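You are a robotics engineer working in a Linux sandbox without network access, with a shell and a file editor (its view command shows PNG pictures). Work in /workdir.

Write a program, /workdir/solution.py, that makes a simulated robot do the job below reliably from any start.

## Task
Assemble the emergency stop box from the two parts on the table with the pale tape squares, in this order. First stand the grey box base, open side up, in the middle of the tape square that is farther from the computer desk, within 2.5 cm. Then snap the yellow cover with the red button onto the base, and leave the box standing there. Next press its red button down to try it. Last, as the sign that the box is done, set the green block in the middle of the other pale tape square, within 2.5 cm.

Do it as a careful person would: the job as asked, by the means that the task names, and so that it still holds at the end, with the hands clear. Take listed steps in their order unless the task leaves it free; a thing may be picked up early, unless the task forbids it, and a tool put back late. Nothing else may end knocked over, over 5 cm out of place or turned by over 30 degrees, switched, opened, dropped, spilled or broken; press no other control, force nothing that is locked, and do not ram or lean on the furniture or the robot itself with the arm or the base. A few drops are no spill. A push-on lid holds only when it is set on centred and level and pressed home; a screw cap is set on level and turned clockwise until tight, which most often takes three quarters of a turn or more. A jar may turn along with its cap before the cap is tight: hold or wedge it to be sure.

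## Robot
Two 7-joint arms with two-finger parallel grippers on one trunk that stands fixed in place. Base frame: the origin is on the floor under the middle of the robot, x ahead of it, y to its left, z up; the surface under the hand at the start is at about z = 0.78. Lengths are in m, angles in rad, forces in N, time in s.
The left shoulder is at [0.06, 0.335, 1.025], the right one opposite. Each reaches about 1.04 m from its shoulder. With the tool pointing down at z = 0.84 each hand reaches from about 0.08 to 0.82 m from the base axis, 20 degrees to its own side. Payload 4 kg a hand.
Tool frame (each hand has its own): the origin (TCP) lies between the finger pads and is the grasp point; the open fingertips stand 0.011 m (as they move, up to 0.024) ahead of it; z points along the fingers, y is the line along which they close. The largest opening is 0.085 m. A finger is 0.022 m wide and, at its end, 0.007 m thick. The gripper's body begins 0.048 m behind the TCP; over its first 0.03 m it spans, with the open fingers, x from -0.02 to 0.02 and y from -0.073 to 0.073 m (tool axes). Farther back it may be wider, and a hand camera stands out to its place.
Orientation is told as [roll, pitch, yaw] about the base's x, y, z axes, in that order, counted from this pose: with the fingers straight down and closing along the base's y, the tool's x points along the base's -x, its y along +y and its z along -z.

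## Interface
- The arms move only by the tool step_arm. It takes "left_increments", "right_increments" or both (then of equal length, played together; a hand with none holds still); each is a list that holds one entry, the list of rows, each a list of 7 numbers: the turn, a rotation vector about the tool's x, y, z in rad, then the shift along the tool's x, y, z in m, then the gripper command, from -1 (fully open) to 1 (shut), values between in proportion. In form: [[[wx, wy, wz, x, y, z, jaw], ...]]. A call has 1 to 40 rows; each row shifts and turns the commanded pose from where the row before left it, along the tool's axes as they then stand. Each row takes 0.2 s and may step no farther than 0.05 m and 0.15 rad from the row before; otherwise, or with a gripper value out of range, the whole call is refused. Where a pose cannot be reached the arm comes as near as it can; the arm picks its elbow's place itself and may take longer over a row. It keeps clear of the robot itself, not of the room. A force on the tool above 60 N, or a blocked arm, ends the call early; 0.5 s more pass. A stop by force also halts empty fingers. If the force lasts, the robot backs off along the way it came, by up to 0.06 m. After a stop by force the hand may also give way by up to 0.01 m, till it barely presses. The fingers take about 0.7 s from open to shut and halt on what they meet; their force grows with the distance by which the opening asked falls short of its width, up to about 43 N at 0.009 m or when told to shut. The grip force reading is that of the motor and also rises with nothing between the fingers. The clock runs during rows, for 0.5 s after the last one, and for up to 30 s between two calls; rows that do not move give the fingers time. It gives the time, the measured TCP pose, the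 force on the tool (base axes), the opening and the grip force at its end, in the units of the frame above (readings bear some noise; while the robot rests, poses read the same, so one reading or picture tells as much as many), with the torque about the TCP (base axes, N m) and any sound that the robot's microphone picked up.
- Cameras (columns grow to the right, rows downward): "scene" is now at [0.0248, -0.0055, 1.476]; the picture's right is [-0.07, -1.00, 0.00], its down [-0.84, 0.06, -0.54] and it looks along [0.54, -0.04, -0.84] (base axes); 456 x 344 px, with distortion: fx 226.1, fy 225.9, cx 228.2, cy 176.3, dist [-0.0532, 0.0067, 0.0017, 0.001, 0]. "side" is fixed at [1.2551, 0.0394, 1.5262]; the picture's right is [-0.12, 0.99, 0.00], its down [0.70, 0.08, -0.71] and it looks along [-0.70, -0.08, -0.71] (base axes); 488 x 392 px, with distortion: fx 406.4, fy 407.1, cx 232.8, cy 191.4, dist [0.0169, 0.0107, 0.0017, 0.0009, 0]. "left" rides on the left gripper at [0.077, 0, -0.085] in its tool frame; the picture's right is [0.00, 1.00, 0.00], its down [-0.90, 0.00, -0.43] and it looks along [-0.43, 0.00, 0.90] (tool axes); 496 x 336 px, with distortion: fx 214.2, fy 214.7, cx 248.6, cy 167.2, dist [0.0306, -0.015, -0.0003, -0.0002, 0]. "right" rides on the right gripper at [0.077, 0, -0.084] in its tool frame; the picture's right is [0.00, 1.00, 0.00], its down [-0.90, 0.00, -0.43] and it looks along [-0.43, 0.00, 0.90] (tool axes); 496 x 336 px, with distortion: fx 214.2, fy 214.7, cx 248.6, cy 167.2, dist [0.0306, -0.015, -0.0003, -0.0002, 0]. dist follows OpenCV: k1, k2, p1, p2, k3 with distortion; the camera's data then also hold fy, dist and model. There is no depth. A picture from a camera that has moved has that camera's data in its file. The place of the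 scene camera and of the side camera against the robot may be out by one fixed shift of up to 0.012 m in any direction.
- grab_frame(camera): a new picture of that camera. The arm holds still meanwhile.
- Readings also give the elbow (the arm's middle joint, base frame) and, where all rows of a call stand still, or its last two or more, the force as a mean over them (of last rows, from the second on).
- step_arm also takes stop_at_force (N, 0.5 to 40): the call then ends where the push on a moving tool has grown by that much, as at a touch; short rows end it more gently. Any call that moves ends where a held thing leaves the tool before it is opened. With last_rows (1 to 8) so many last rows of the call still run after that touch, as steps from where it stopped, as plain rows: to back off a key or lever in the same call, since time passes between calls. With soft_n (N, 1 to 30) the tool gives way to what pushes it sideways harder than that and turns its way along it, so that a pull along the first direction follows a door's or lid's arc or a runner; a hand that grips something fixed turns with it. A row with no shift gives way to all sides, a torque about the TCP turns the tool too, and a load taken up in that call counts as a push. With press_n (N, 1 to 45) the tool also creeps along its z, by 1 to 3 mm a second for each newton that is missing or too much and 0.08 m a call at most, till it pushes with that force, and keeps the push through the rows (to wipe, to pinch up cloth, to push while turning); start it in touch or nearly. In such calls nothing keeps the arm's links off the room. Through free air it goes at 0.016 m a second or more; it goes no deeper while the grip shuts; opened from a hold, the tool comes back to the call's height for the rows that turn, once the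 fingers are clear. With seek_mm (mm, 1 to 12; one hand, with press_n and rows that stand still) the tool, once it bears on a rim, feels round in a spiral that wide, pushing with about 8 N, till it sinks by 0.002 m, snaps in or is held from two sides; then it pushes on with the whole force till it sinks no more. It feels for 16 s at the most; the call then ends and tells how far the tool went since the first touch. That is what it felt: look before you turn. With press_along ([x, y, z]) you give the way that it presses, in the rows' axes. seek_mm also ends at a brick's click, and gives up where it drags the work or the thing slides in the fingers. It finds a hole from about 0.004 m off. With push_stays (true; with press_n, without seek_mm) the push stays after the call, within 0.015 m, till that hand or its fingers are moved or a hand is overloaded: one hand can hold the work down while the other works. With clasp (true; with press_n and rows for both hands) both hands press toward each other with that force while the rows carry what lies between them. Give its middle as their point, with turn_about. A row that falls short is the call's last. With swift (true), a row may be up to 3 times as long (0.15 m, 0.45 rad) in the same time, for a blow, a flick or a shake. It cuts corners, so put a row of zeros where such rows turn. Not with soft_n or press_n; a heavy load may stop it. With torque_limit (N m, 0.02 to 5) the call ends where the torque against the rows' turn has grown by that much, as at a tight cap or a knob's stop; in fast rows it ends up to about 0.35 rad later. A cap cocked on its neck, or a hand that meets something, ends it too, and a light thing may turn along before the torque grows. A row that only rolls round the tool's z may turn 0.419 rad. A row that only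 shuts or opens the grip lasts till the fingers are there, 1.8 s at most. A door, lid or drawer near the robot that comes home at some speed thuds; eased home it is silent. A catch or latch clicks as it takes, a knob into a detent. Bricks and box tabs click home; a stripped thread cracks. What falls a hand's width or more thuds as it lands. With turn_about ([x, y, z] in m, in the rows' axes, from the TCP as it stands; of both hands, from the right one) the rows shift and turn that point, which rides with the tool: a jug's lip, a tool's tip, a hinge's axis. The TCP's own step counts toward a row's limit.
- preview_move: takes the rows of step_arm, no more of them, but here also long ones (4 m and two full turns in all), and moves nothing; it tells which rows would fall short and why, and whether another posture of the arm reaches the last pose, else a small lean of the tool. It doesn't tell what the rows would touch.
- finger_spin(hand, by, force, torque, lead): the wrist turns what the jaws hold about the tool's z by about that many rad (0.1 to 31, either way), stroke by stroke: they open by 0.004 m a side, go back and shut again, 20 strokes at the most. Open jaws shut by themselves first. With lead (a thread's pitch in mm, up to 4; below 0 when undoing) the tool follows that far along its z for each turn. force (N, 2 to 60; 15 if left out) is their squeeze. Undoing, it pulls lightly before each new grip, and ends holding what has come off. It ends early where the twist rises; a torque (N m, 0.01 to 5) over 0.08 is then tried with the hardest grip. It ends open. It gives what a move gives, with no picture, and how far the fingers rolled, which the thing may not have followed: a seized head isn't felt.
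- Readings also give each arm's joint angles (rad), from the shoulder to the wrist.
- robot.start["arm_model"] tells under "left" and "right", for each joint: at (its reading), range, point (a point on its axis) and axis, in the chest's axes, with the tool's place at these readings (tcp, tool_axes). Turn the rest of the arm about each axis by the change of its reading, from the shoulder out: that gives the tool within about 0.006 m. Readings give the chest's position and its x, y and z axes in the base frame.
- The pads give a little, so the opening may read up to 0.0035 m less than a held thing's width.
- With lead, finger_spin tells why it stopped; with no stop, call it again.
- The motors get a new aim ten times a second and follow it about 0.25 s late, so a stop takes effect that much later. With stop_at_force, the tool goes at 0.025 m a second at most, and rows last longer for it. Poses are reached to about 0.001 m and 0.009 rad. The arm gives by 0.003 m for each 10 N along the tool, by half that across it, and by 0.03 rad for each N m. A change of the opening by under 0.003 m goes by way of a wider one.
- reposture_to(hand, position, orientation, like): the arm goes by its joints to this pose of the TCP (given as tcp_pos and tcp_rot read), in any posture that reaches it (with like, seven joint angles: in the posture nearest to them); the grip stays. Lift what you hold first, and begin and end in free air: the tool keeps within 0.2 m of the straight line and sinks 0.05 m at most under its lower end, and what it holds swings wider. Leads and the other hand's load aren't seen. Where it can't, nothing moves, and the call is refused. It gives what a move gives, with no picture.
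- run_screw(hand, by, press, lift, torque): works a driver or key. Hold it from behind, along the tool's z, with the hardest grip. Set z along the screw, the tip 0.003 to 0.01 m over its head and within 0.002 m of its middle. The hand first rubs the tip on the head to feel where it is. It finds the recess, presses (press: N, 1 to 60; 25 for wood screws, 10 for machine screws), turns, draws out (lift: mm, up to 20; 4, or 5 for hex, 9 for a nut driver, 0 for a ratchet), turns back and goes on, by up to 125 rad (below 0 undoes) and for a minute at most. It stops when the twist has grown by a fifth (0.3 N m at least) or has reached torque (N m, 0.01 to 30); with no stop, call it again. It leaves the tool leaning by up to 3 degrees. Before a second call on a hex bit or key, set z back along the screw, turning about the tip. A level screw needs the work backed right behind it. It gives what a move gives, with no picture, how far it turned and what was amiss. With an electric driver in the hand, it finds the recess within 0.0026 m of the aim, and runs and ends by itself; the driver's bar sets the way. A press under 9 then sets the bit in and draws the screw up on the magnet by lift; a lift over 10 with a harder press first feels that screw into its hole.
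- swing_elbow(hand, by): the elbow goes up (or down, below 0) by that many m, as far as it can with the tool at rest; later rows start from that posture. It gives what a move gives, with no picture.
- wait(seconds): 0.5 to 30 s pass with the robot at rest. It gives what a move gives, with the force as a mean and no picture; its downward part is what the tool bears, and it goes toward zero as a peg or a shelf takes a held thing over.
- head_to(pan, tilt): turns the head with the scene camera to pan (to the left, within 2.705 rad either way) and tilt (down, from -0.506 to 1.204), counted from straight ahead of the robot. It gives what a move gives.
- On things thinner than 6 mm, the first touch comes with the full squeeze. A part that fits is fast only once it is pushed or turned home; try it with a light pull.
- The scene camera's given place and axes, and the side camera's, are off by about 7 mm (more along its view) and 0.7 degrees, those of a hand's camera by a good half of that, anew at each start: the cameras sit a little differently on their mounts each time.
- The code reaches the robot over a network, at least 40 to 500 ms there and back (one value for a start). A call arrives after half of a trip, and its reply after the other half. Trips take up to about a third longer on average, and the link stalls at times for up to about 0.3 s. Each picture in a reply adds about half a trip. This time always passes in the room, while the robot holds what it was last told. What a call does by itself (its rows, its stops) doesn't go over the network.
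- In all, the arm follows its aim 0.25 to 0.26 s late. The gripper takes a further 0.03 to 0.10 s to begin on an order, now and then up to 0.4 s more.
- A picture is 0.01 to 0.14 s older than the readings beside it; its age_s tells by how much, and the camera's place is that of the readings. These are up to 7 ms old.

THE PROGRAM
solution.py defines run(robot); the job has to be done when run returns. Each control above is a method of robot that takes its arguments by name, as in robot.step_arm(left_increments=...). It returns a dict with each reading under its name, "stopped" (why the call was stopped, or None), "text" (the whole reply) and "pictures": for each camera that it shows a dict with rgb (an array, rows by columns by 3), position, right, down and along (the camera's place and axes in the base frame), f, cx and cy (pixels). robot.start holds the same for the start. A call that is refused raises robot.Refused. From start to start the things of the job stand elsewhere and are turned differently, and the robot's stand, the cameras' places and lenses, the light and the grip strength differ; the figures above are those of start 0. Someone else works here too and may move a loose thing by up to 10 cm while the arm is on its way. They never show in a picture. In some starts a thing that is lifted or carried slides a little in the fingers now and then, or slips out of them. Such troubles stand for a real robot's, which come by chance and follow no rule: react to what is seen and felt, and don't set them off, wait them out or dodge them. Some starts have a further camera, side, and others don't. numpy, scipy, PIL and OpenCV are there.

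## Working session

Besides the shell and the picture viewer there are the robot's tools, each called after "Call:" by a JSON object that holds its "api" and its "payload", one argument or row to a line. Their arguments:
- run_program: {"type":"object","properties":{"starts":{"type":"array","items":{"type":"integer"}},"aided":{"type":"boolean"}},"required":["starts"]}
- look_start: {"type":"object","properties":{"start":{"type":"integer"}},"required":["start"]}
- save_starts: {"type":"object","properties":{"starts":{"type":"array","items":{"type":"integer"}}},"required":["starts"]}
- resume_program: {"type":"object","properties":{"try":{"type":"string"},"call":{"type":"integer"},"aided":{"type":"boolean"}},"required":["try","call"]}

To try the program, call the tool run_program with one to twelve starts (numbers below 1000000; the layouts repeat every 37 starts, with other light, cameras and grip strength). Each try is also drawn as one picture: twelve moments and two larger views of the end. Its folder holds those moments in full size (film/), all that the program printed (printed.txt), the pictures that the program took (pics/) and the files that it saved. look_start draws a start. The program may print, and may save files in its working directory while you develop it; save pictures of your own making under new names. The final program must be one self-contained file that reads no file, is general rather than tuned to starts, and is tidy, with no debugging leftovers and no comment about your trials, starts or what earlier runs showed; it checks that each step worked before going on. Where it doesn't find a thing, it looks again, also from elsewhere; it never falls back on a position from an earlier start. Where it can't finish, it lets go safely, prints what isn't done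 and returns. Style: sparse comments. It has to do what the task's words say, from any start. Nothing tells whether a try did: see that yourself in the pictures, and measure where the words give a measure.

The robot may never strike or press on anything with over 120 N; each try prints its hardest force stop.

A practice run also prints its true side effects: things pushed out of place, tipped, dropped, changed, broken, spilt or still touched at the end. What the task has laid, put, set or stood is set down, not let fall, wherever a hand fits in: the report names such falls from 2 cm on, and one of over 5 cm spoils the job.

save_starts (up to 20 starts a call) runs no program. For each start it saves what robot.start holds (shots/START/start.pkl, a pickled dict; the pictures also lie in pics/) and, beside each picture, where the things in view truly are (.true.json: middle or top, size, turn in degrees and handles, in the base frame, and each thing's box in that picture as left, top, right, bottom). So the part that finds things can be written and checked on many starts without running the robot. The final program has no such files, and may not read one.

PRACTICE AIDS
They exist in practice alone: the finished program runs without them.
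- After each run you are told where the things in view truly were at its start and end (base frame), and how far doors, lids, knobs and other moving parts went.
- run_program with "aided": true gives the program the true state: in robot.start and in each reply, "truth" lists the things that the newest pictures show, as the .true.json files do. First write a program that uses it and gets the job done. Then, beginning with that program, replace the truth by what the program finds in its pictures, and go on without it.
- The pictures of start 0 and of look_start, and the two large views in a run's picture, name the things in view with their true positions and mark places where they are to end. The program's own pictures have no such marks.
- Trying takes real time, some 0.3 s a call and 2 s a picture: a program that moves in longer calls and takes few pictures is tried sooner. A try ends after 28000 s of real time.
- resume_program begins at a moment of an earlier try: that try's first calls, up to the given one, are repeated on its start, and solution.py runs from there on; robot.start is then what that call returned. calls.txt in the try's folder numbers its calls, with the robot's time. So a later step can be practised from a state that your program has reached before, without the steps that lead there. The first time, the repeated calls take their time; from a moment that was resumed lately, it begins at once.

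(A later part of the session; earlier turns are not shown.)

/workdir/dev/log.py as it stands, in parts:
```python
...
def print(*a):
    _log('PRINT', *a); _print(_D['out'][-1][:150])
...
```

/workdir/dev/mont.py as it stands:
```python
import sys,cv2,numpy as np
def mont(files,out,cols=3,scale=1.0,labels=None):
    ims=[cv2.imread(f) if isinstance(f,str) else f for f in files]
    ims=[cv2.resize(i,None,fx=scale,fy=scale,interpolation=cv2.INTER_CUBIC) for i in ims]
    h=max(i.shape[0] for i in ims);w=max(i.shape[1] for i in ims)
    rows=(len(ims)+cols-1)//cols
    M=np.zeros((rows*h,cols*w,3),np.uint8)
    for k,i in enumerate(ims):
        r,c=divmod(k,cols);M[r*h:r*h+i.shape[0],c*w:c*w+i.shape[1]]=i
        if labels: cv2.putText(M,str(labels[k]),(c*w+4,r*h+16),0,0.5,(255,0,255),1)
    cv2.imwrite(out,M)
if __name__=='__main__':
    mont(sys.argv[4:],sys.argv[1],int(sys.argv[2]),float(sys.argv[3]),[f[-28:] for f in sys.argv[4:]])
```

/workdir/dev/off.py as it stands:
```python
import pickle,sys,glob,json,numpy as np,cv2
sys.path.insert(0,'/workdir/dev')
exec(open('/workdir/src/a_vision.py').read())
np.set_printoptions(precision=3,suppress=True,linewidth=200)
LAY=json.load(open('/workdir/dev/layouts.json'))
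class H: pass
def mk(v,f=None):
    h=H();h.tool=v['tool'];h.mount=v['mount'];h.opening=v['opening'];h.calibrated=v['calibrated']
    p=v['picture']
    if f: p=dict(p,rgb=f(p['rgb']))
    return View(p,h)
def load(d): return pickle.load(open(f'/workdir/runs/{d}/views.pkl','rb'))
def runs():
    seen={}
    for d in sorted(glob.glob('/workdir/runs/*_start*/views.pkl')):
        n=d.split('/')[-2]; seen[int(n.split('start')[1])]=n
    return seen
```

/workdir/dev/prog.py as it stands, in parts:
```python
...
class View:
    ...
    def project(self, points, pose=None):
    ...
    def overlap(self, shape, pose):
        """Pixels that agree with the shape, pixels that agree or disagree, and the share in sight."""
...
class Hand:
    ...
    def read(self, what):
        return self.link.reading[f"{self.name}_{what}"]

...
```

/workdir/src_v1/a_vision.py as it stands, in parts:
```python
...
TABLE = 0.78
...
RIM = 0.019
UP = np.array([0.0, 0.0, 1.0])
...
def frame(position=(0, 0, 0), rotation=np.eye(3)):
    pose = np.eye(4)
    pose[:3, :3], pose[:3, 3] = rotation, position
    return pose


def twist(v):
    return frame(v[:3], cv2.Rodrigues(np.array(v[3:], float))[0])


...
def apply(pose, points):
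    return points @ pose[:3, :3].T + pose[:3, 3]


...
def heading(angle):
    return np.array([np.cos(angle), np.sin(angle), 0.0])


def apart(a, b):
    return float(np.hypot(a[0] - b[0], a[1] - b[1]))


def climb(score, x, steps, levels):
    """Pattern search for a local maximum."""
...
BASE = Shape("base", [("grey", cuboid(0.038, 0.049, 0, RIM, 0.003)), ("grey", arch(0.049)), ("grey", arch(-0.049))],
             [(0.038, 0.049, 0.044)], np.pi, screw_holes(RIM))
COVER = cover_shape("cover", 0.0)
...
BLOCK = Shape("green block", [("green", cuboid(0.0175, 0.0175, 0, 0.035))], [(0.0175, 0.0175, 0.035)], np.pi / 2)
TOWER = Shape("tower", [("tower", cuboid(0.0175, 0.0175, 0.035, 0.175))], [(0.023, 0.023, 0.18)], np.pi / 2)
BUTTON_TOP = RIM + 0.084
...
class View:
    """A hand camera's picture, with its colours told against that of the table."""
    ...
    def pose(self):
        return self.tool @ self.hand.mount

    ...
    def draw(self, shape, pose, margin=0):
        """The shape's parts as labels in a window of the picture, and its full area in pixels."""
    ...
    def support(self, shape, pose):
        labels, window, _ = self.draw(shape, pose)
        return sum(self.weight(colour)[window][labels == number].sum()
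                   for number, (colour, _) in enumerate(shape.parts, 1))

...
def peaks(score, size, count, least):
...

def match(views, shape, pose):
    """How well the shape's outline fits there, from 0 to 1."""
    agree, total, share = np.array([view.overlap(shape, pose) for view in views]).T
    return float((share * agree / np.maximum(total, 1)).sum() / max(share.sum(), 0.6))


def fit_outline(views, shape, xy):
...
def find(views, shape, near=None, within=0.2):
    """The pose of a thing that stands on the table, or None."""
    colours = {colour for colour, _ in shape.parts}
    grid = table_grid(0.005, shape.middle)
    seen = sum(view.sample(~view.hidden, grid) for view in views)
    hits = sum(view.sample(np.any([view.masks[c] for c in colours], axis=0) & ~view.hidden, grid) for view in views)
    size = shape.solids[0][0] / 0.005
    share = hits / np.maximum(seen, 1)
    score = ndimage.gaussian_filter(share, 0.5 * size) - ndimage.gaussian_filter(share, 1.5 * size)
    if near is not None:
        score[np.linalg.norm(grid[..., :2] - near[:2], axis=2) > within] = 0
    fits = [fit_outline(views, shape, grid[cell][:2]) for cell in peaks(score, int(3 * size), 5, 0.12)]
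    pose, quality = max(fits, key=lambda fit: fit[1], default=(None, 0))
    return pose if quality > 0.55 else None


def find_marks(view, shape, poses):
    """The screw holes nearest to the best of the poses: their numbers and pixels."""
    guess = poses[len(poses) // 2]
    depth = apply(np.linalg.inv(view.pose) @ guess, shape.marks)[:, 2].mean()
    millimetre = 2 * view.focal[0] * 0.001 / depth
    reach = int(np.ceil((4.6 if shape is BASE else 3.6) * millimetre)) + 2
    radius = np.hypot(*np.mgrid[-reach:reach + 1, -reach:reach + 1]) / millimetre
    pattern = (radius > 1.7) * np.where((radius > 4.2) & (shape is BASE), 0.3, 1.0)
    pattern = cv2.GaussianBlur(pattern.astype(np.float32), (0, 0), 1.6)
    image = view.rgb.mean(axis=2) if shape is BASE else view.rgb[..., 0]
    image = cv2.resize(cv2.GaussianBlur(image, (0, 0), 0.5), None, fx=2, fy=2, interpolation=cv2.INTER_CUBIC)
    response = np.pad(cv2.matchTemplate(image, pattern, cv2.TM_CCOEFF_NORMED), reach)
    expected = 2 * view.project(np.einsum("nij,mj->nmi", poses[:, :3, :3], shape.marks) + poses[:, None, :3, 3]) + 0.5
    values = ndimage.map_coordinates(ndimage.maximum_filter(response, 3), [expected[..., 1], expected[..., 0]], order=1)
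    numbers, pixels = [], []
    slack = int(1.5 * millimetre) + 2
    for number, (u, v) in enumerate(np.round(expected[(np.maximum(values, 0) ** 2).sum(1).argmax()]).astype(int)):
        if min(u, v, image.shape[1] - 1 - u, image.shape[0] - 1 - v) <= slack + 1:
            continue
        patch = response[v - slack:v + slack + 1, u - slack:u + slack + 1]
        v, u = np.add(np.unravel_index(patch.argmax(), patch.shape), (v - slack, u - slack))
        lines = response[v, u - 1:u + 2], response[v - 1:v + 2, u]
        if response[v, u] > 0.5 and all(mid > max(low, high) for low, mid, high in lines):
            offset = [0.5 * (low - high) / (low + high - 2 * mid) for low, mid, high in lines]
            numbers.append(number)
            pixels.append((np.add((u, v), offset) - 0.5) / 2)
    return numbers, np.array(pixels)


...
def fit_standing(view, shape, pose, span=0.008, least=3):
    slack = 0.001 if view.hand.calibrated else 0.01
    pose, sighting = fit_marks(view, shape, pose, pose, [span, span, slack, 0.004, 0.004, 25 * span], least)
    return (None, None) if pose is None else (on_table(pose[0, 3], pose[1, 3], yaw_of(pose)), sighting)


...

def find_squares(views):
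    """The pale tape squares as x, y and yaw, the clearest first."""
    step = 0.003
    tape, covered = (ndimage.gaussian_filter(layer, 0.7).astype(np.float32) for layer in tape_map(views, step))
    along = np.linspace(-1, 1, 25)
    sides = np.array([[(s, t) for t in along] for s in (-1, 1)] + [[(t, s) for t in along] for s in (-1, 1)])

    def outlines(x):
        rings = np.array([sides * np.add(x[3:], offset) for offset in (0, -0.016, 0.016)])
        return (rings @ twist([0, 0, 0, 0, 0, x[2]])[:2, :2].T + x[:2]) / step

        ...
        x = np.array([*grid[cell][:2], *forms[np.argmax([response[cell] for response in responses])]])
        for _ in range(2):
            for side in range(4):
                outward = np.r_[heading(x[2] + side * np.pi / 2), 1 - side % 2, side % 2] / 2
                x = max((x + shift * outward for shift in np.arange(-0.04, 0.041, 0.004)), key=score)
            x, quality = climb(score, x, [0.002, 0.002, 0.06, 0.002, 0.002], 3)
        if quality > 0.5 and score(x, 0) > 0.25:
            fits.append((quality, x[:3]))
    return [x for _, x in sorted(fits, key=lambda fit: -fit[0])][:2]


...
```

View /workdir/dev/m1.png

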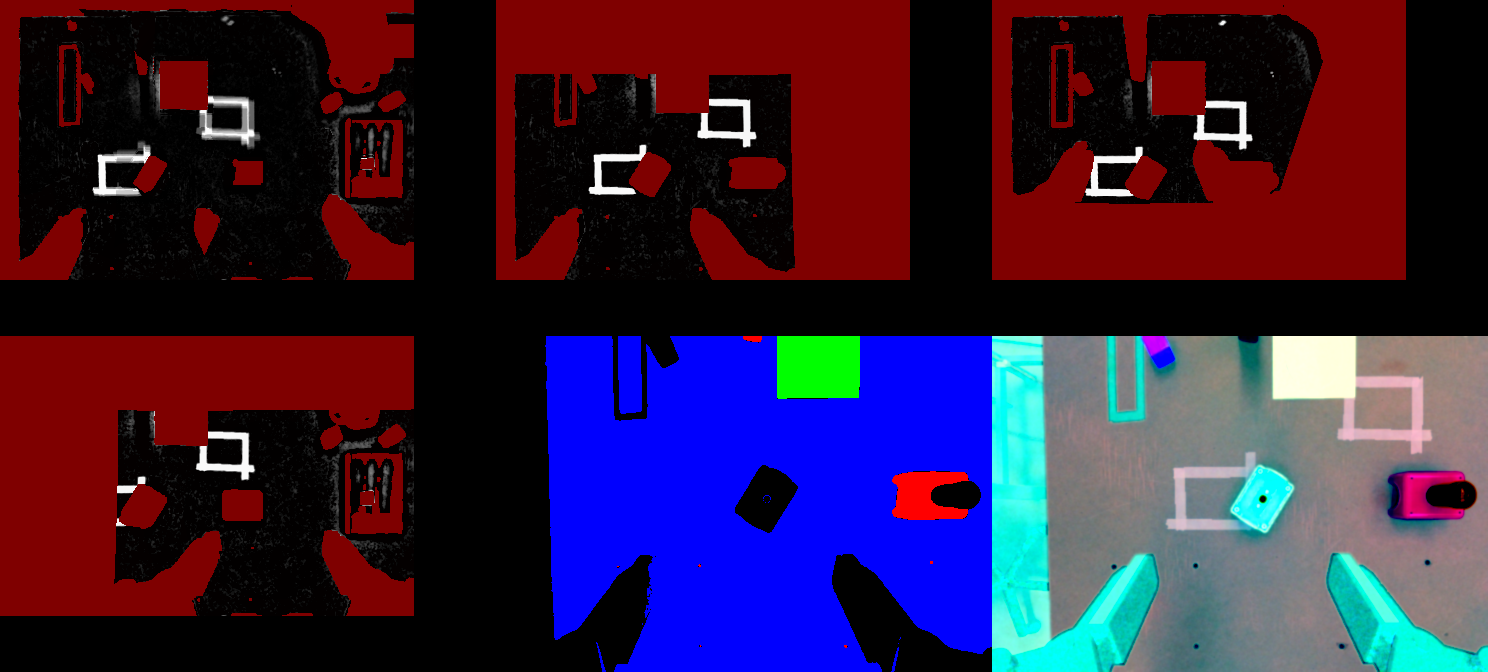

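```bash
cd /workdir; sed 's/array//g; s/np.float64//g' runs/014_start0/log.txt | awk '$1>85 && $1<182' | grep -v "set_jaw" | cut -c1-230
```

```text
  91.2    move left 3 False [ 0.512 -0.031  0.801 -1.003  0.696] err [-0.     0.    -0.002  0.001 -0.004] F [0.9, 0.1, -0.6] q [-0.023, 0.949, -0.803, 2.018, -0.681, -0.335, 1.396] None
  94.0 preclose base #11 0.95
  97.5 route left 2 [ 0.719 -0.206  0.821 -0.393  0.7  ] [[ 0.512 -0.032  0.821 -1.003  0.703]
 103.5 fit_held base #12 slid [0.2 0.4 0.5] [-0.001 -0.    -0.001] (([ 0.2, -0.3,  0.3]), 'tilt', 0, [0.728, -0.211, 0.819]) 0.87
 109.3    move left 2.5 True [ 0.719 -0.205  0.803 -0.394  0.701] err [0.001 0.001 0.012 0.001 0.003] F [-0.7, -0.5, 0.0] q [0.597, 1.21, -0.469, 0.909, -1.967, -0.621, 2.061] None
 110.5 lower 0.0002
 115.2 find base #13 (([-1. ,  0. ,  0.9]), 'tilt', 0, [0.729, -0.209, 0.802]) 0.96
 115.2 fit_standing base (([-0.6,  0.1,  0.5]), 'tilt', 0, [0.729, -0.209, 0.802]) 4
 115.2 plan cover left [ 0.57  -0.251  0.815 -1.572  0.6  ] [ 0.711 -0.202  0.834 -0.392  0.6  ] 0.7999999999999998
 115.2 park right [-0.78, 0.394, -0.723, 1.363, 0.257, 1.473, 0.079]
 115.2 route left 1 [ 0.57  -0.201  0.915 -1.572  0.6  ]
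 119.0    move left None False [ 0.598 -0.197  0.915 -1.263  0.629] err [0.028 0.004 0.    0.31  0.029] F [-0.1, 0.9, 0.5] q [0.168, 1.426, -1.745, 1.148, -1.588, -1.161, 3.065] None
 119.0 PRINT Trying again: the left hand falls short of its place
 119.8    move left None False [ 0.597 -0.197  0.932 -1.256  0.628] err [-0.001  0.    -0.148  0.007 -0.001] F [-0.9, 0.6, 0.4] q [0.182, 1.433, -1.82, 1.138, -1.543, -1.229, 3.056] None
 128.7 park left [-0.243, 0.307, 0.091, 1.377, -0.03, 1.461, 0.335]
 128.7 plan cover right [ 0.57  -0.289  0.815  1.569  0.5  ] [ 0.711 -0.202  0.834 -0.392  0.5  ] 0.0
 128.7 park left [-0.243, 0.307, 0.091, 1.377, -0.03, 1.461, 0.335]
 128.7 route right 1 [ 0.57  -0.339  0.915  1.569  0.5  ]
 133.8 find cover #14 (([ 0. , -0.5, -0.8]), 'tilt', 0, [0.57, -0.27, 0.803]) 0.94
 133.8 fit_standing cover (([ 0.1, -0.2, -0.1]), 'tilt', 0, [0.57, -0.27, 0.803]) 4
 139.6    move right 3 False [ 0.57  -0.289  0.813  1.573  0.497] err [ 0.    -0.    -0.002  0.003 -0.003] F [-0.5, -0.1, 0.1] q [-0.733, 1.089, -1.012, 1.548, 0.457, 0.904, 1.342] None
 141.5 preclose cover #15 0.82
 144.8 route right 3 [ 0.63  -0.293  0.833 -0.392  0.5  ] [[ 0.53  -0.29   0.835  0.59   0.499]
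 152.0 fit_held cover #16 slid [ 0.  -0.1  0.7] [ 0.006 -0.007  0.005] (([ 0.5,  0.4, -0.6]), 'tilt', 0, [0.648, -0.3, 0.82]) 0.85
 152.0 find base #16 (([0. , 0. , 0.9]), 'tilt', 0, [0.729, -0.209, 0.802]) 0.87
 152.0 fit_standing base (([-0.2, -1. ,  0.1]), 'tilt', 0, [0.729, -0.209, 0.802]) 4
 157.5 FAULT drop right [ 0.728 -0.208  0.84 ]
 161.9 fit_held cover #17 slid [-29.   -0.   24.5] [0.   0.05 0.  ] (([ 2.4, -0.6,  5. ]), 'tilt', 2, [0.714, -0.203, 0.824]) 0.87
 161.9 PRINT Trying again: the cover is not held as it should be
 163.6 fit_held cover #18 slid [-29.   -0.   24.5] [0.   0.05 0.  ] (([ 2.4, -0.6,  5. ]), 'tilt', 2, [0.714, -0.203, 0.824]) 0.87
 170.3 find cover #19 (([-1. , -2. , -2.5]), 'tilt', 2, [0.714, -0.204, 0.824]) 0.77
 170.3 fit_standing cover None None
 170.3 find base #19 None False
 170.3 plan cover None
 170.3 plan cover right [ 0.713 -0.206  0.856 -0.515  0.5  ] [ 0.6   -0.04   0.856 -0.     0.5  ] 8.0
 170.3 park left [-0.243, 0.309, 0.089, 1.377, -0.03, 1.461, 0.335]
 172.2 route right 1 [ 0.669 -0.181  0.915 -0.515  0.5  ]
 174.3 find cover #20 (([-1. , -2. , -1.6]), 'tilt', 2, [0.714, -0.204, 0.824]) 0.77
 174.3 fit_standing cover None None
 174.3 find base #20 None False
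 179.9    move right 3 True [ 0.71  -0.205  0.862 -0.501  0.503] err [-0.003  0.001  0.006 -0.001  0.003] F [-0.3, 0.1, 1.7] q [0.759, 0.895, 0.754, 1.426, -0.34, 0.63, -0.595] None
 179.9 PRINT Trying again: the fingers met something on their way to the cover
```

```bash
cd /workdir; python3 - <<'E'
exec(open('dev/off.py').read())
from mont import mont
ims=[];lab=[]
for s in (0,3,6,8,9):
    L=open(f'runs/014_start{s}/log.txt').read().split('\n')
    t=[float(l.split()[0]) for l in L if 'FAULT' in l][0]
    V=[v for v in load(f'014_start{s}') if v['t']>t]
    for v in (V[0],V[2],V[3]):
        ims.append(np.ascontiguousarray(v['picture']['rgb'][...,::-1]));lab.append(f"{s} t={v['t']} w={v['opening']}")
        c,b=v['truth']['switch box cover'],v['truth']['switch box base']
        print(s,v['t'],v['opening'],c['centre'],c['yaw'],c['tilt'],c['foot_top_z'],'| base',b['centre'],b['yaw'],b['tilt'])
mont(ims,'dev/m1.png',3,0.8,lab)
E
```

```text
0 161.9 0.039 [0.714, -0.203, 0.824] -118.0 2 [0.799, 0.849] | base [0.729, -0.21, 0.802] -113.0 0
0 170.3 0.0852 [0.714, -0.204, 0.824] -117.0 2 [0.798, 0.849] | base [0.729, -0.21, 0.802] -113.0 0
0 174.3 0.0701 [0.714, -0.204, 0.824] -117.0 2 [0.798, 0.849] | base [0.729, -0.21, 0.802] -113.0 0
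3 160.5 0.076 [0.826, -0.112, 0.823] -106.0 0 [0.8, 0.846] | base [0.826, -0.111, 0.802] 75.0 0
3 177.5 0.0853 [0.828, -0.111, 0.822] -105.0 0 [0.799, 0.845] | base [0.828, -0.111, 0.802] 75.0 0
3 181.1 0.0853 [0.828, -0.111, 0.822] -105.0 0 [0.799, 0.845] | base [0.828, -0.111, 0.802] 75.0 0
6 146.3 0.0386 [0.824, -0.115, 0.823] -102.0 2 [0.799, 0.848] | base [0.829, -0.11, 0.802] -104.0 0
6 153.7 0.0853 [0.824, -0.115, 0.823] -102.0 2 [0.799, 0.848] | base [0.829, -0.11, 0.802] -104.0 0
6 157.2 0.0704 [0.824, -0.115, 0.823] -102.0 2 [0.799, 0.848] | base [0.829, -0.11, 0.802] -104.0 0
8 162.3 0.0349 [0.775, -0.11, 0.813] -101.0 11 [0.78, 0.846] | base [0.777, -0.163, 0.802] 92.0 0
8 170.5 0.0852 [0.771, -0.104, 0.812] -99.0 15 [0.78, 0.844] | base [0.777, -0.163, 0.802] 92.0 0
8 174.8 0.0702 [0.771, -0.104, 0.812] -99.0 15 [0.78, 0.844] | base [0.777, -0.163, 0.802] 92.0 0
9 173.8 0.0 [0.769, -0.151, 0.812] 99.0 16 [0.78, 0.845] | base [0.778, -0.059, 0.802] -105.0 0
9 185.1 0.0852 [0.769, -0.151, 0.812] 99.0 16 [0.78, 0.845] | base [0.778, -0.059, 0.802] -105.0 0
9 195.1 0.0853 [0.769, -0.151, 0.812] 99.0 16 [0.78, 0.845] | base [0.778, -0.059, 0.802] -105.0 0
```

View /workdir/dev/m1.png

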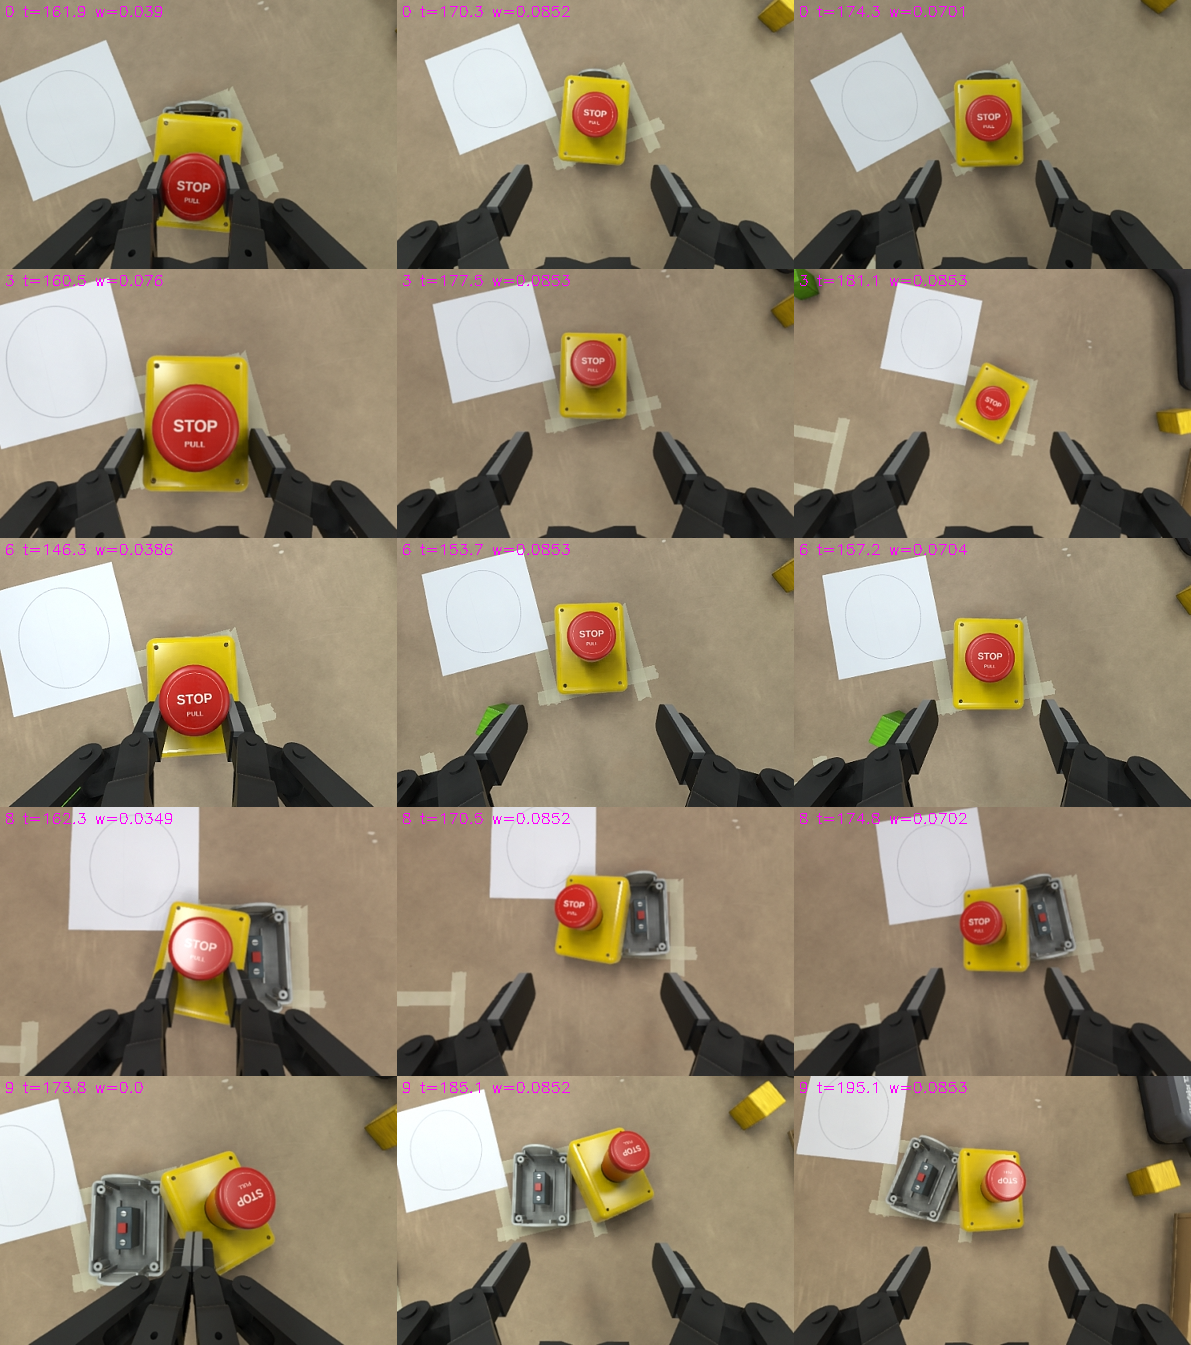

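```bash
cd /workdir; python3 - <<'E'
p='src/a_vision.py'; s=open(p).read()
def rep(a,b):
    global s
    assert s.count(a)==1,(s.count(a),a)
    s=s.replace(a,b)
rep('''def match(views, shape, pose):''','''def by_camera(views):
    """Until they are calibrated, the two cameras disagree too much to be used in one fit."""
    return [[view for view in views if view.hand is hand] for hand in dict.fromkeys(view.hand for view in views)]


def match(views, shape, pose):''')
rep('''    fits = [fit_outline(views, shape, grid[cell][:2]) for cell in peaks(score, int(3 * size), 5, 0.12)]
''','''    fits = [fit_outline(group, shape, grid[cell][:2])
            for cell in peaks(score, int(3 * size), 5, 0.12) for group in by_camera(views)]
''')
rep('''def find_marks(view''','''def fit_perched(view, shape, pose):
    """The pose of a thing that may rest or lean on another one."""
    def placed(x):
        return pose @ twist([x[0], x[1], 0, 0, 0, 0]) @ frame(x[2] * ray + BUTTON_TOP / 2 * UP) @ twist([0, 0, 0, *x[3:]]) @ frame(-BUTTON_TOP / 2 * UP)

    ray = apply(np.linalg.inv(pose), view.pose[:3, 3]) - BUTTON_TOP / 2 * UP
    ray /= ray[2]
    area = view.draw(shape, pose)[2]
    starts = [[0, 0, RIM, 0, 0, 0]] + [[0, 0, RIM / 2, *(0.25 * heading(angle))] for angle in np.arange(4) * np.pi / 2]
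    x, _ = max((climb(lambda x: view.support(shape, placed(x)) / area, start, [0.004, 0.004, 0.006, 0.1, 0.1, 0.1], 4)
                for start in starts), key=lambda result: result[1])
    return placed(x)


def find_marks(view''')
rep('''def find_squares(views):
    """The pale tape squares as x, y and yaw, the clearest first."""
''','''def fit_squares(views):
    """Outlines of tape, each as its clearness and its x, y and yaw."""
''')
rep('''    return [x for _, x in sorted(fits, key=lambda fit: -fit[0])][:2]
''','''    return fits


def find_squares(views):
    """The two pale tape squares, as far as they are in sight."""
    squares = []
    for _, square in sorted((fit for group in by_camera(views) for fit in fit_squares(group)), key=lambda fit: -fit[0]):
        if all(apart(square, other) > 0.1 for other in squares):
            squares.append(square)
    return squares[:2]
''')
open(p,'w').write(s)
s=open('dev/off.py').read()
s=s.replace('''def mk(v,f=None):
    h=H();''','''def mks(vs,f=None,pert=None):
    hs={};out=[]
    for v in vs:
        h=hs.setdefault(v['hand'],H());h.tool=v['tool'];h.mount=v['mount']@(twist(pert[v['hand']]) if pert else np.eye(4));h.opening=v['opening'];h.calibrated=v['calibrated']
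        p=v['picture']
        if f: p=dict(p,rgb=f(p['rgb']))
        out.append(View(p,h))
    return out
def mk(v,f=None):
    h=H();''')
open('dev/off.py','w').write(s)
E
cat > dev/t3.py <<'E'
exec(open('/workdir/dev/off.py').read())
import time
for s in (0,6,8,9,25):
    L=open(f'runs/014_start{s}/log.txt').read().split('\n')
    t=[float(l.split()[0]) for l in L if 'FAULT' in l][0]
    for v in [v for v in load(f'014_start{s}') if v['t']>t and v['opening']>0.069 and not v['held']][:4]:
        c=v['truth']['switch box cover'];btn=np.array(v['truth']['red stop button']['centre']);view=mk(v)
        p=find([view],COVER,np.array(c['centre']),0.14)
        if p is None: print(s,'none');continue
        t0=time.time();q=fit_perched(view,COVER,p)
        fs=fit_standing(view,COVER,p)
        print(s,v['t'],'true z %.3f tilt %d'%(c['centre'][2]-0.023-TABLE,c['tilt']),'| fit z %.3f tilt %.0f'%(q[2,3]-TABLE,np.degrees(np.arccos(q[2,2]))),'btn err',(apply(q,np.array([0,0,0.065]))-btn)*1000,'match %.2f -> %.2f'%(match([view],COVER,p),match([view],COVER,q)),'marks',fs[1] and len(fs[1][1]),'%.1fs'%(time.time()-t0))
E
python3 dev/t3.py
cat > dev/t4.py <<'E'
exec(open('/workdir/dev/off.py').read())
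from multiprocessing import Pool
def job(a):
    s,d,k=a
    V=load(d)[:4];o=LAY[str(s%37)];rng=np.random.default_rng(s*10+k)
    pert={h:rng.normal(size=6)*[0.0025,0.0025,0.004,0.005,0.005,0.005]*(k>0) for h in ('left','right')}
    W=mks(V,None,pert);out=[]
    for sh,n in ((BASE,'base'),(COVER,'cover'),(BLOCK,'block'),(TOWER,'tower')):
        p=find(W,sh);out.append(None if p is None else (round(1000*apart(p[:3,3],o[n])),round(max(match(g,sh,p) for g in by_camera(W)),2)))
    sq=find_squares(W)
    out.append([round(1000*min([apart(q,o[n]) for q in sq]+[1])) for n in ('box_sq','block_sq')])
    out.append([round(float(f[0]),2) for g in by_camera(W) for f in fit_squares(g)])
    return s,k,out
with Pool(8) as P:
    for r in P.map(job,[(s,d,k) for s,d in sorted(runs().items()) for k in map(int,sys.argv[1:])]): print(*r)
E
nproc; OMP_NUM_THREADS=1 python3 dev/t4.py 0 1
```

```text
0 170.3 true z 0.021 tilt 2 | fit z 0.019 tilt 2 btn err [ 0.725 -0.613 -1.505] match 0.77 -> 0.94 marks None 0.4s
0 174.3 true z 0.021 tilt 2 | fit z 0.019 tilt 2 btn err [ 0.178 -0.264 -1.505] match 0.77 -> 0.94 marks None 0.3s
0 186.4 true z 0.021 tilt 3 | fit z 0.018 tilt 1 btn err [ 0.88   0.181 -3.501] match 0.77 -> 0.94 marks None 0.5s
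0 198.4 true z 0.021 tilt 2 | fit z 0.019 tilt 2 btn err [-0.303 -0.422 -2.508] match 0.76 -> 0.94 marks None 0.5s
6 153.7 true z 0.020 tilt 2 | fit z 0.017 tilt 2 btn err [ 0.297  0.088 -3.009] match 0.76 -> 0.95 marks None 0.6s
6 157.2 true z 0.020 tilt 2 | fit z 0.016 tilt 2 btn err [ 1.214  0.445 -3.761] match 0.77 -> 0.95 marks None 0.6s
6 168.7 true z 0.020 tilt 2 | fit z 0.017 tilt 3 btn err [ 0.074 -0.411 -3.268] match 0.76 -> 0.94 marks None 0.6s
6 179.3 true z 0.020 tilt 2 | fit z 0.017 tilt 2 btn err [ 0.371 -0.342 -3.261] match 0.76 -> 0.94 marks None 0.4s
8 170.5 true z 0.009 tilt 15 | fit z 0.008 tilt 15 btn err [-0.012  1.061 -1.221] match 0.71 -> 0.91 marks 3 0.5s
8 174.8 true z 0.009 tilt 15 | fit z 0.005 tilt 16 btn err [ 1.035  1.014 -4.024] match 0.72 -> 0.94 marks 3 0.5s
8 182.0 true z 0.009 tilt 15 | fit z 0.011 tilt 16 btn err [-0.367  1.011  1.209] match 0.69 -> 0.86 marks None 0.6s
8 191.4 true z 0.009 tilt 15 | fit z 0.005 tilt 13 btn err [-0.017 -0.167  0.656] match 0.73 -> 0.94 marks 3 0.5s
9 185.1 true z 0.009 tilt 16 | fit z 0.009 tilt 18 btn err [ 1.371 -1.796 -2.17 ] match 0.58 -> 0.79 marks None 0.5s
9 195.1 true z 0.009 tilt 16 | fit z 0.009 tilt 17 btn err [ 0.411 -1.349 -2.104] match 0.64 -> 0.81 marks 3 0.5s
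9 205.5 true z 0.009 tilt 15 | fit z 0.009 tilt 16 btn err [-0.614 -2.016 -1.032] match 0.68 -> 0.87 marks None 0.5s
9 212.1 true z 0.009 tilt 15 | fit z 0.008 tilt 15 btn err [ 0.481 -1.496 -0.967] match 0.70 -> 0.87 marks 3 0.4s
25 167.4 true z 0.000 tilt 0 | fit z 0.001 tilt 1 btn err [-0.31  -0.631  0.496] match 0.93 -> 0.94 marks 4 0.4s
25 170.6 true z 0.000 tilt 0 | fit z -0.002 tilt 1 btn err [ 0.442 -1.04  -2.004] match 0.92 -> 0.94 marks 4 0.4s
25 180.2 true z 0.000 tilt 0 | fit z 0.000 tilt 1 btn err [ 0.247 -0.964  0.248] match 0.87 -> 0.87 marks 4 0.6s
25 207.4 true z 0.019 tilt 0 | fit z 0.016 tilt 2 btn err [ 1.983 -1.236 -3.509] match 0.76 -> 0.93 marks None 0.4s
2
0 0 [(8, 0.73), (5, 0.94), (5, 0.9), (88, 0.87), [5, 6], [0.9, 0.87, 0.91, 0.86]]
0 1 [(607, 0.65), (7, 0.94), (4, 0.89), (84, 0.86), [12, 6], [0.9, 0.87, 0.91, 0.85]]
3 0 [(15, 0.92), (5, 0.95), (14, 0.84), (33, 0.84), [9, 12], [0.91, 0.85, 0.92, 0.85]]
3 1 [(4, 0.9), (0, 0.91), (4, 0.87), (33, 0.91), [4, 3], [0.91, 0.85, 0.91, 0.85]]
6 0 [(3, 0.94), (4, 0.9), (8, 0.89), (117, 0.91), [9, 5], [0.84, 0.83, 0.85, 0.83]]
6 1 [(8, 0.94), (7, 0.87), (14, 0.85), (114, 0.88), [16, 10], [0.85, 0.84, 0.84, 0.82]]
7 0 [(18, 0.93), (9, 0.88), (8, 0.86), (149, 0.91), [14, 6], [0.84, 0.78, 0.85]]
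7 1 [(18, 0.92), (10, 0.85), (2, 0.88), (157, 0.88), [15, 6], [0.84, 0.77, 0.84]]
8 0 [(3, 0.91), (3, 0.93), (6, 0.91), (31, 0.88), [5, 1], [0.92, 0.85, 0.9, 0.85]]
8 1 [(5, 0.91), (7, 0.93), (6, 0.91), (30, 0.85), [4, 4], [0.91, 0.84, 0.9, 0.84]]
9 0 [(3, 0.93), (4, 0.92), (3, 0.88), (143, 0.96), [10, 4], [0.91, 0.82, 0.84, 0.81]]
9 1 [(6, 0.93), (5, 0.94), (5, 0.88), (144, 0.96), [10, 5], [0.9, 0.8, 0.83, 0.81]]
10 0 [(3, 0.91), (6, 0.94), (1, 0.64), (31, 0.8), [11, 8], [0.84, 0.7, 0.86, 0.76]]
10 1 [(8, 0.92), (5, 0.92), (8, 0.64), (22, 0.87), [9, 11], [0.85, 0.71, 0.86, 0.77]]
13 0 [(9, 0.88), (4, 0.89), (10, 0.9), (7, 0.88), [9, 10], [0.92, 0.85, 0.93, 0.86]]
13 1 [(9, 0.87), (4, 0.89), (9, 0.89), (8, 0.82), [9, 11], [0.92, 0.85, 0.93, 0.85]]
17 0 [(2, 0.91), (2, 0.93), (1, 0.87), (2, 0.86), [8, 4], [0.93, 0.87, 0.92, 0.86]]
17 1 [(3, 0.91), (4, 0.94), (3, 0.87), (3, 0.86), [9, 2], [0.92, 0.86, 0.92, 0.86]]
20 0 [(3, 0.91), (6, 0.94), (5, 0.85), (132, 0.95), [7, 3], [0.86, 0.84, 0.86, 0.83]]
20 1 [(9, 0.92), (7, 0.93), (7, 0.86), (136, 0.9), [7, 9], [0.86, 0.82, 0.86, 0.83]]
25 0 [(5, 0.95), (4, 0.92), (4, 0.86), (73, 0.88), [3, 6], [0.85, 0.8, 0.84, 0.79]]
25 1 [(5, 0.91), (9, 0.94), (13, 0.88), (78, 0.85), [6, 1], [0.84, 0.8, 0.83, 0.78]]
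31 0 [(6, 0.91), (2, 0.94), (6, 0.89), (117, 0.94), [7, 7], [0.86, 0.84, 0.85, 0.85]]
31 1 [(5, 0.92), (3, 0.94), (8, 0.9), (124, 0.94), [3, 6], [0.86, 0.83, 0.84, 0.84]]
35 0 [(9, 0.92), (6, 0.89), (8, 0.89), (140, 0.94), [24, 14], [0.86, 0.84, 0.85, 0.82]]
35 1 [(8, 0.92), (6, 0.86), (7, 0.89), (143, 0.93), [27, 16], [0.84, 0.86, 0.84, 0.82]]
38 0 [(2, 0.89), (3, 0.92), (3, 0.86), (163, 0.91), [8, 5], [0.91, 0.87, 0.9, 0.85]]
38 1 [(8, 0.9), (3, 0.92), (5, 0.85), (157, 0.92), [9, 3], [0.91, 0.86, 0.91, 0.84]]
39 0 [(4, 0.92), (2, 0.95), (2, 0.9), (30, 0.86), [4, 3], [0.9, 0.85, 0.92, 0.86]]
39 1 [(8, 0.91), (5, 0.93), (10, 0.9), (31, 0.86), [8, 9], [0.9, 0.85, 0.91, 0.84]]
41 0 [(9, 0.89), (4, 0.93), (9, 0.85), (109, 0.86), [5, 7], [0.78, 0.8, 0.86, 0.8]]
41 1 [(7, 0.91), (5, 0.9), (5, 0.85), (111, 0.87), [3, 8], [0.82, 0.84, 0.86, 0.8]]
42 0 [(7, 0.91), (5, 0.95), (12, 0.92), (45, 0.91), [7, 9], [0.9, 0.84, 0.91, 0.85]]
42 1 [(14, 0.89), (5, 0.88), (26, 0.94), (38, 0.8), [10, 2], [0.89, 0.82, 0.87, 0.84]]
44 0 [(6, 0.93), (4, 0.89), (8, 0.9), (152, 0.94), [7, 6], [0.85, 0.78, 0.85]]
44 1 [(9, 0.94), (13, 0.83), (11, 0.89), (158, 0.89), [9, 10], [0.85, 0.79, 0.84]]
46 0 [(6, 0.91), (5, 0.9), (3, 0.88), (148, 0.9), [2, 6], [0.89, 0.8, 0.81, 0.82]]
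46 1 [(8, 0.91), (10, 0.92), (1, 0.87), (156, 0.91), [4, 4], [0.89, 0.8, 0.83, 0.81]]
47 0 [(5, 0.91), (5, 0.92), (5, 0.72), (33, 0.88), [12, 1], [0.8, 0.85, 0.83, 0.76]]
47 1 [(2, 0.9), (9, 0.9), (5, 0.69), (34, 0.85), [9, 2], [0.8, 0.84, 0.84, 0.76]]
48 0 [(6, 0.94), (5, 0.94), (3, 0.9), (78, 0.91), [2, 3], [0.89, 0.85, 0.86, 0.8]]
48 1 [(9, 0.94), (2, 0.92), (5, 0.9), (85, 0.9), [3, 8], [0.9, 0.85, 0.86, 0.8]]
49 0 [(6, 0.92), (4, 0.95), (6, 0.87), (52, 0.92), [8, 6], [0.9, 0.84, 0.93, 0.86]]
49 1 [(5, 0.9), (6, 0.92), (4, 0.87), (48, 0.85), [8, 6], [0.89, 0.84, 0.92, 0.85]]
51 0 [(303, 0.94), (4, 0.88), (8, 0.89), (66, 0.95), [7, 8], [0.9, 0.84, 0.92, 0.85]]
51 1 [(299, 0.94), (5, 0.87), (9, 0.88), (61, 0.9), [7, 11], [0.9, 0.84, 0.89, 0.85]]
54 0 [(6, 0.92), (5, 0.92), (4, 0.89), (6, 0.9), [8, 4], [0.92, 0.85, 0.9, 0.85]]
54 1 [(7, 0.91), (1, 0.94), (5, 0.89), (14, 0.83), [7, 4], [0.91, 0.86, 0.91, 0.85]]
55 0 [(5, 0.91), (6, 0.87), (4, 0.93), (71, 0.9), [2, 3], [0.92, 0.86, 0.85, 0.83]]
55 1 [(2, 0.92), (6, 0.87), (2, 0.92), (74, 0.87), [2, 2], [0.92, 0.86, 0.83, 0.83]]
```

```bash
cd /workdir; grep -n "" runs/014_start0/calls.txt | awk '$2>113 && $2<121'; cat > solution.py <<'E'
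def run(robot):
    print(robot.start['left_joint angles'], robot.start['left_tcp_pos'])
    for rows in ([[0,0,0,0,0,-0.02,-1]]*3, [[0,0,0.14,0,0,0,-1]]*12, [[0,0,-0.14,0,0,0,-1]]*12,[[0,0,0,0.04,0,0,-1]]*10):
        r = robot.preview_move(left_increments=[rows])
        print({k: v for k, v in r.items() if not k.startswith(('left_','right_','chest'))})
E
```

```text
64:64 114.1 s step_arm
65:65 115.2 s wait
66:66 115.5 s grab_frame
67:67 119.0 s step_arm
68:68 119.8 s step_arm
```

Call:
{"api": "resume_program", "payload": {
  "try": "014_start0",
  "call": 66
}}

```text
start 0: the program ran to its end; ended at 116 s after 4 calls; force stops 0; side effects: none; picture: runs/015_start0/film.png
truly, at the start (base frame, m): switch box base middle [0.518, -0.04, 0.802], turned -148.0 degrees; near tape square top [0.731, -0.213, 0.78], turned 0.0 degrees; red stop button middle [0.57, -0.27, 0.845], slid to 0.0 (shut 0.0, open 0.004); green wooden block middle [0.899, 0.188, 0.797], turned -136.0 degrees; far tape square top [0.568, 0.095, 0.78], turned 0.0 degrees; contact actuator middle [0.518, -0.04, 0.808], slid to -0.0 (shut 0.0, open 0.004); switch box cover middle [0.57, -0.27, 0.803], turned 0.0 degrees
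truly, at the end (base frame, m): switch box base middle [0.728, -0.208, 0.802], turned -113.0 degrees; near tape square top [0.731, -0.213, 0.78], turned 0.0 degrees; red stop button middle [0.57, -0.27, 0.845], slid to 0.0 (shut 0.0, open 0.004); green wooden block middle [0.899, 0.188, 0.797], turned -136.0 degrees; far tape square top [0.568, 0.095, 0.78], turned 0.0 degrees; contact actuator middle [0.728, -0.208, 0.808], slid to -0.0 (shut 0.0, open 0.004); switch box cover middle [0.57, -0.27, 0.803], turned 0.0 degrees; target sheet middle [0.824, -0.085, 0.78]; orange wooden block middle [0.527, -0.606, 0.802], turned -7.0 degrees; white wooden block middle [0.591, -0.604, 0.802], turned 5.0 degrees; yellow wooden block middle [0.525, -0.676, 0.802], turned 4.0 degrees; yellow wooden block middle [0.76, -0.515, 0.797], turned 22.0 degrees; block tray middle [0.605, -0.64, 0.793], turned 0.0 degrees; pendant enabling bar middle [0.93, -0.51, 0.835], slid to -0.0 (shut 0.0, open 0.002)
truly, parts that move: red stop button slides from 0 (shut) to 4 (open) mm: 0 at the start, 0 to 0 on the way, 0 at the end; contact actuator slides from 0 (shut) to 4 (open) mm: -0 at the start, -0 to -0 on the way, -0 at the end; pendant enabling bar slides from 0 (shut) to 2 (open) mm: -0 at the start, -0 to -0 on the way, -0 at the end; pendant store key slides from 0 (shut) to 2 (open) mm: -0 at the start, -0 to -0 on the way, -0 at the end; pendant speed key slides from 0 (shut) to 2 (open) mm: -0 at the start, -0 to -0 on the way, -0 at the end
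[0.562, 0.977, -0.541, 1.091, -2.002, -0.724, 2.056] [0.6756, -0.187, 0.913]
{'stopped': None, 'text': 'every row is in reach', 'every row is in reach': '', 'pictures': {}}
{'stopped': None, 'text': 'left hand would fall short: row 9, 10, 11, 12 (row 9: joint 7 at its end (1 is at the shoulder); short by 0.0 m and 0.14 rad; another posture of the arm reaches the last pose)', 'left hand would fall short': 'row 9, 10, 11, 12 (row 9: joint 7 at its end (1 is at the shoulder); short by 0.0 m and 0.14 rad; another posture of the arm reaches the last pose)', 'pictures': {}}
{'stopped': None, 'text': 'every row is in reach', 'every row is in reach': '', 'pictures': {}}
{'stopped': None, 'text': 'left hand would fall short: row 4, 5, 6, 7, 8, 9, 10 (row 4: joint 4 at its end (1 is at the shoulder); short by 0.031 m and 0.0 rad; no clear posture reaches the last pose from here)', 'left hand would fall short': 'row 4, 5, 6, 7, 8, 9, 10 (row 4: joint 4 at its end (1 is at the shoulder); short by 0.031 m and 0.0 rad; no clear posture reaches the last pose from here)', 'pictures': {}}
```

```bash
cd /workdir; python3 - <<'E'
exec(open('dev/off.py').read())
from mont import mont
print(LAY['14'], load('013_start51')[3]['truth']['switch box base'])
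V=load('014_start0')[:4];W=mks(V)
s,k=0,1;rng=np.random.default_rng(s*10+k)
pert={h:rng.normal(size=6)*[0.0025,0.0025,0.004,0.005,0.005,0.005] for h in ('left','right')}
W=mks(V,None,pert);p=find(W,BASE);print(p[:3,3])
ims=[]
for w in W:
    im=w.rgb.astype(np.uint8).copy()
    for _,pts in BASE.parts: cv2.polylines(im,[cv2.convexHull(w.project(apply(p,pts)).astype(np.int32))],True,(255,0,255))
    ims.append(np.ascontiguousarray(im[...,::-1]))
mont(ims,'dev/m1.png',2)
E
```

```text
{'base': [0.628, 0.039, 160.0], 'cover': [0.72, -0.17, 0], 'block': [0.903, 0.185, -53.0], 'box_sq': [0.881, -0.113, 0.0], 'block_sq': [0.718, 0.195, 0], 'tower': [1.017, 0.28800000000000003, 0]} {'name': 'switch box base', 'centre': [0.628, 0.039, 0.802], 'size': [0.076, 0.098, 0.044], 'yaw': 160.0, 'tilt': 0, 'foot_top_z': [0.78, 0.824]}
[0.525 0.567 0.78 ]
```

View /workdir/dev/m1.png

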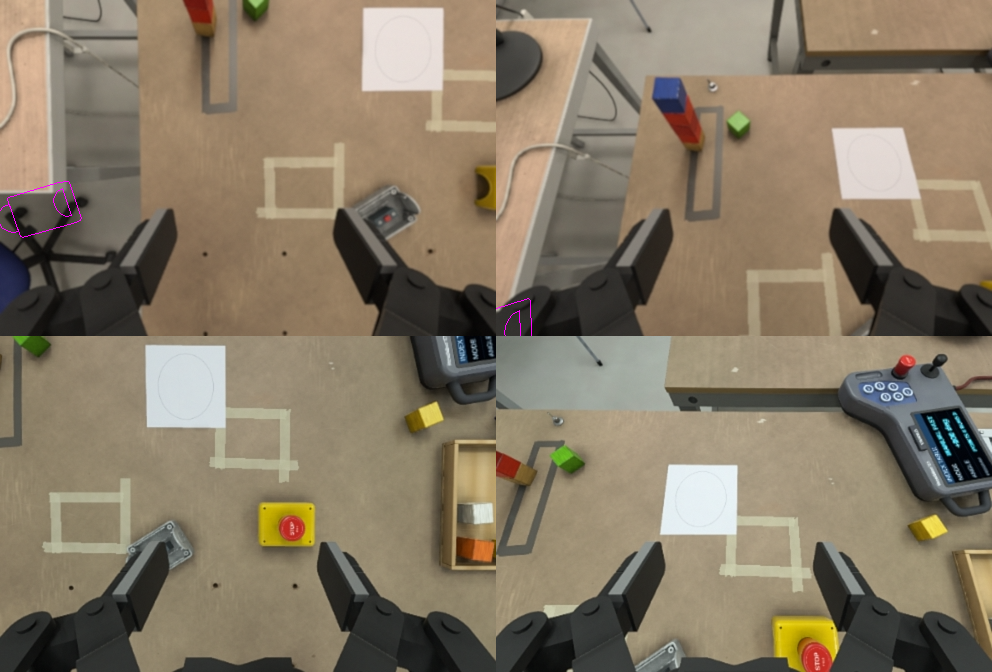

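```bash
cd /workdir; python3 - <<'E'
exec(open('dev/off.py').read())
from mont import mont
V=load('013_start51')[:4];W=mks(V)
p=find(W,BASE);print(p[:3,3],[w.overlap(BASE,p) for w in W],[match(g,BASE,p) for g in by_camera(W)])
ims=[]
for w in W:
    im=w.rgb.astype(np.uint8).copy()
    for _,pts in BASE.parts: cv2.polylines(im,[cv2.convexHull(w.project(apply(p,pts)).astype(np.int32))],True,(255,0,255))
    ims.append(np.ascontiguousarray(im[...,::-1]))
mont(ims,'dev/m1.png',2)
E
```

```text
[0.326 0.014 0.78 ] [(np.int64(1612), np.int64(1612), np.float64(0.5669742424506328)), (0, 0, 0.0), (np.int64(1102), np.int64(1399), np.float64(0.39493257415476224)), (0, 0, 0.0)] [0.9449570707510546, 0.5184842705724899]
```

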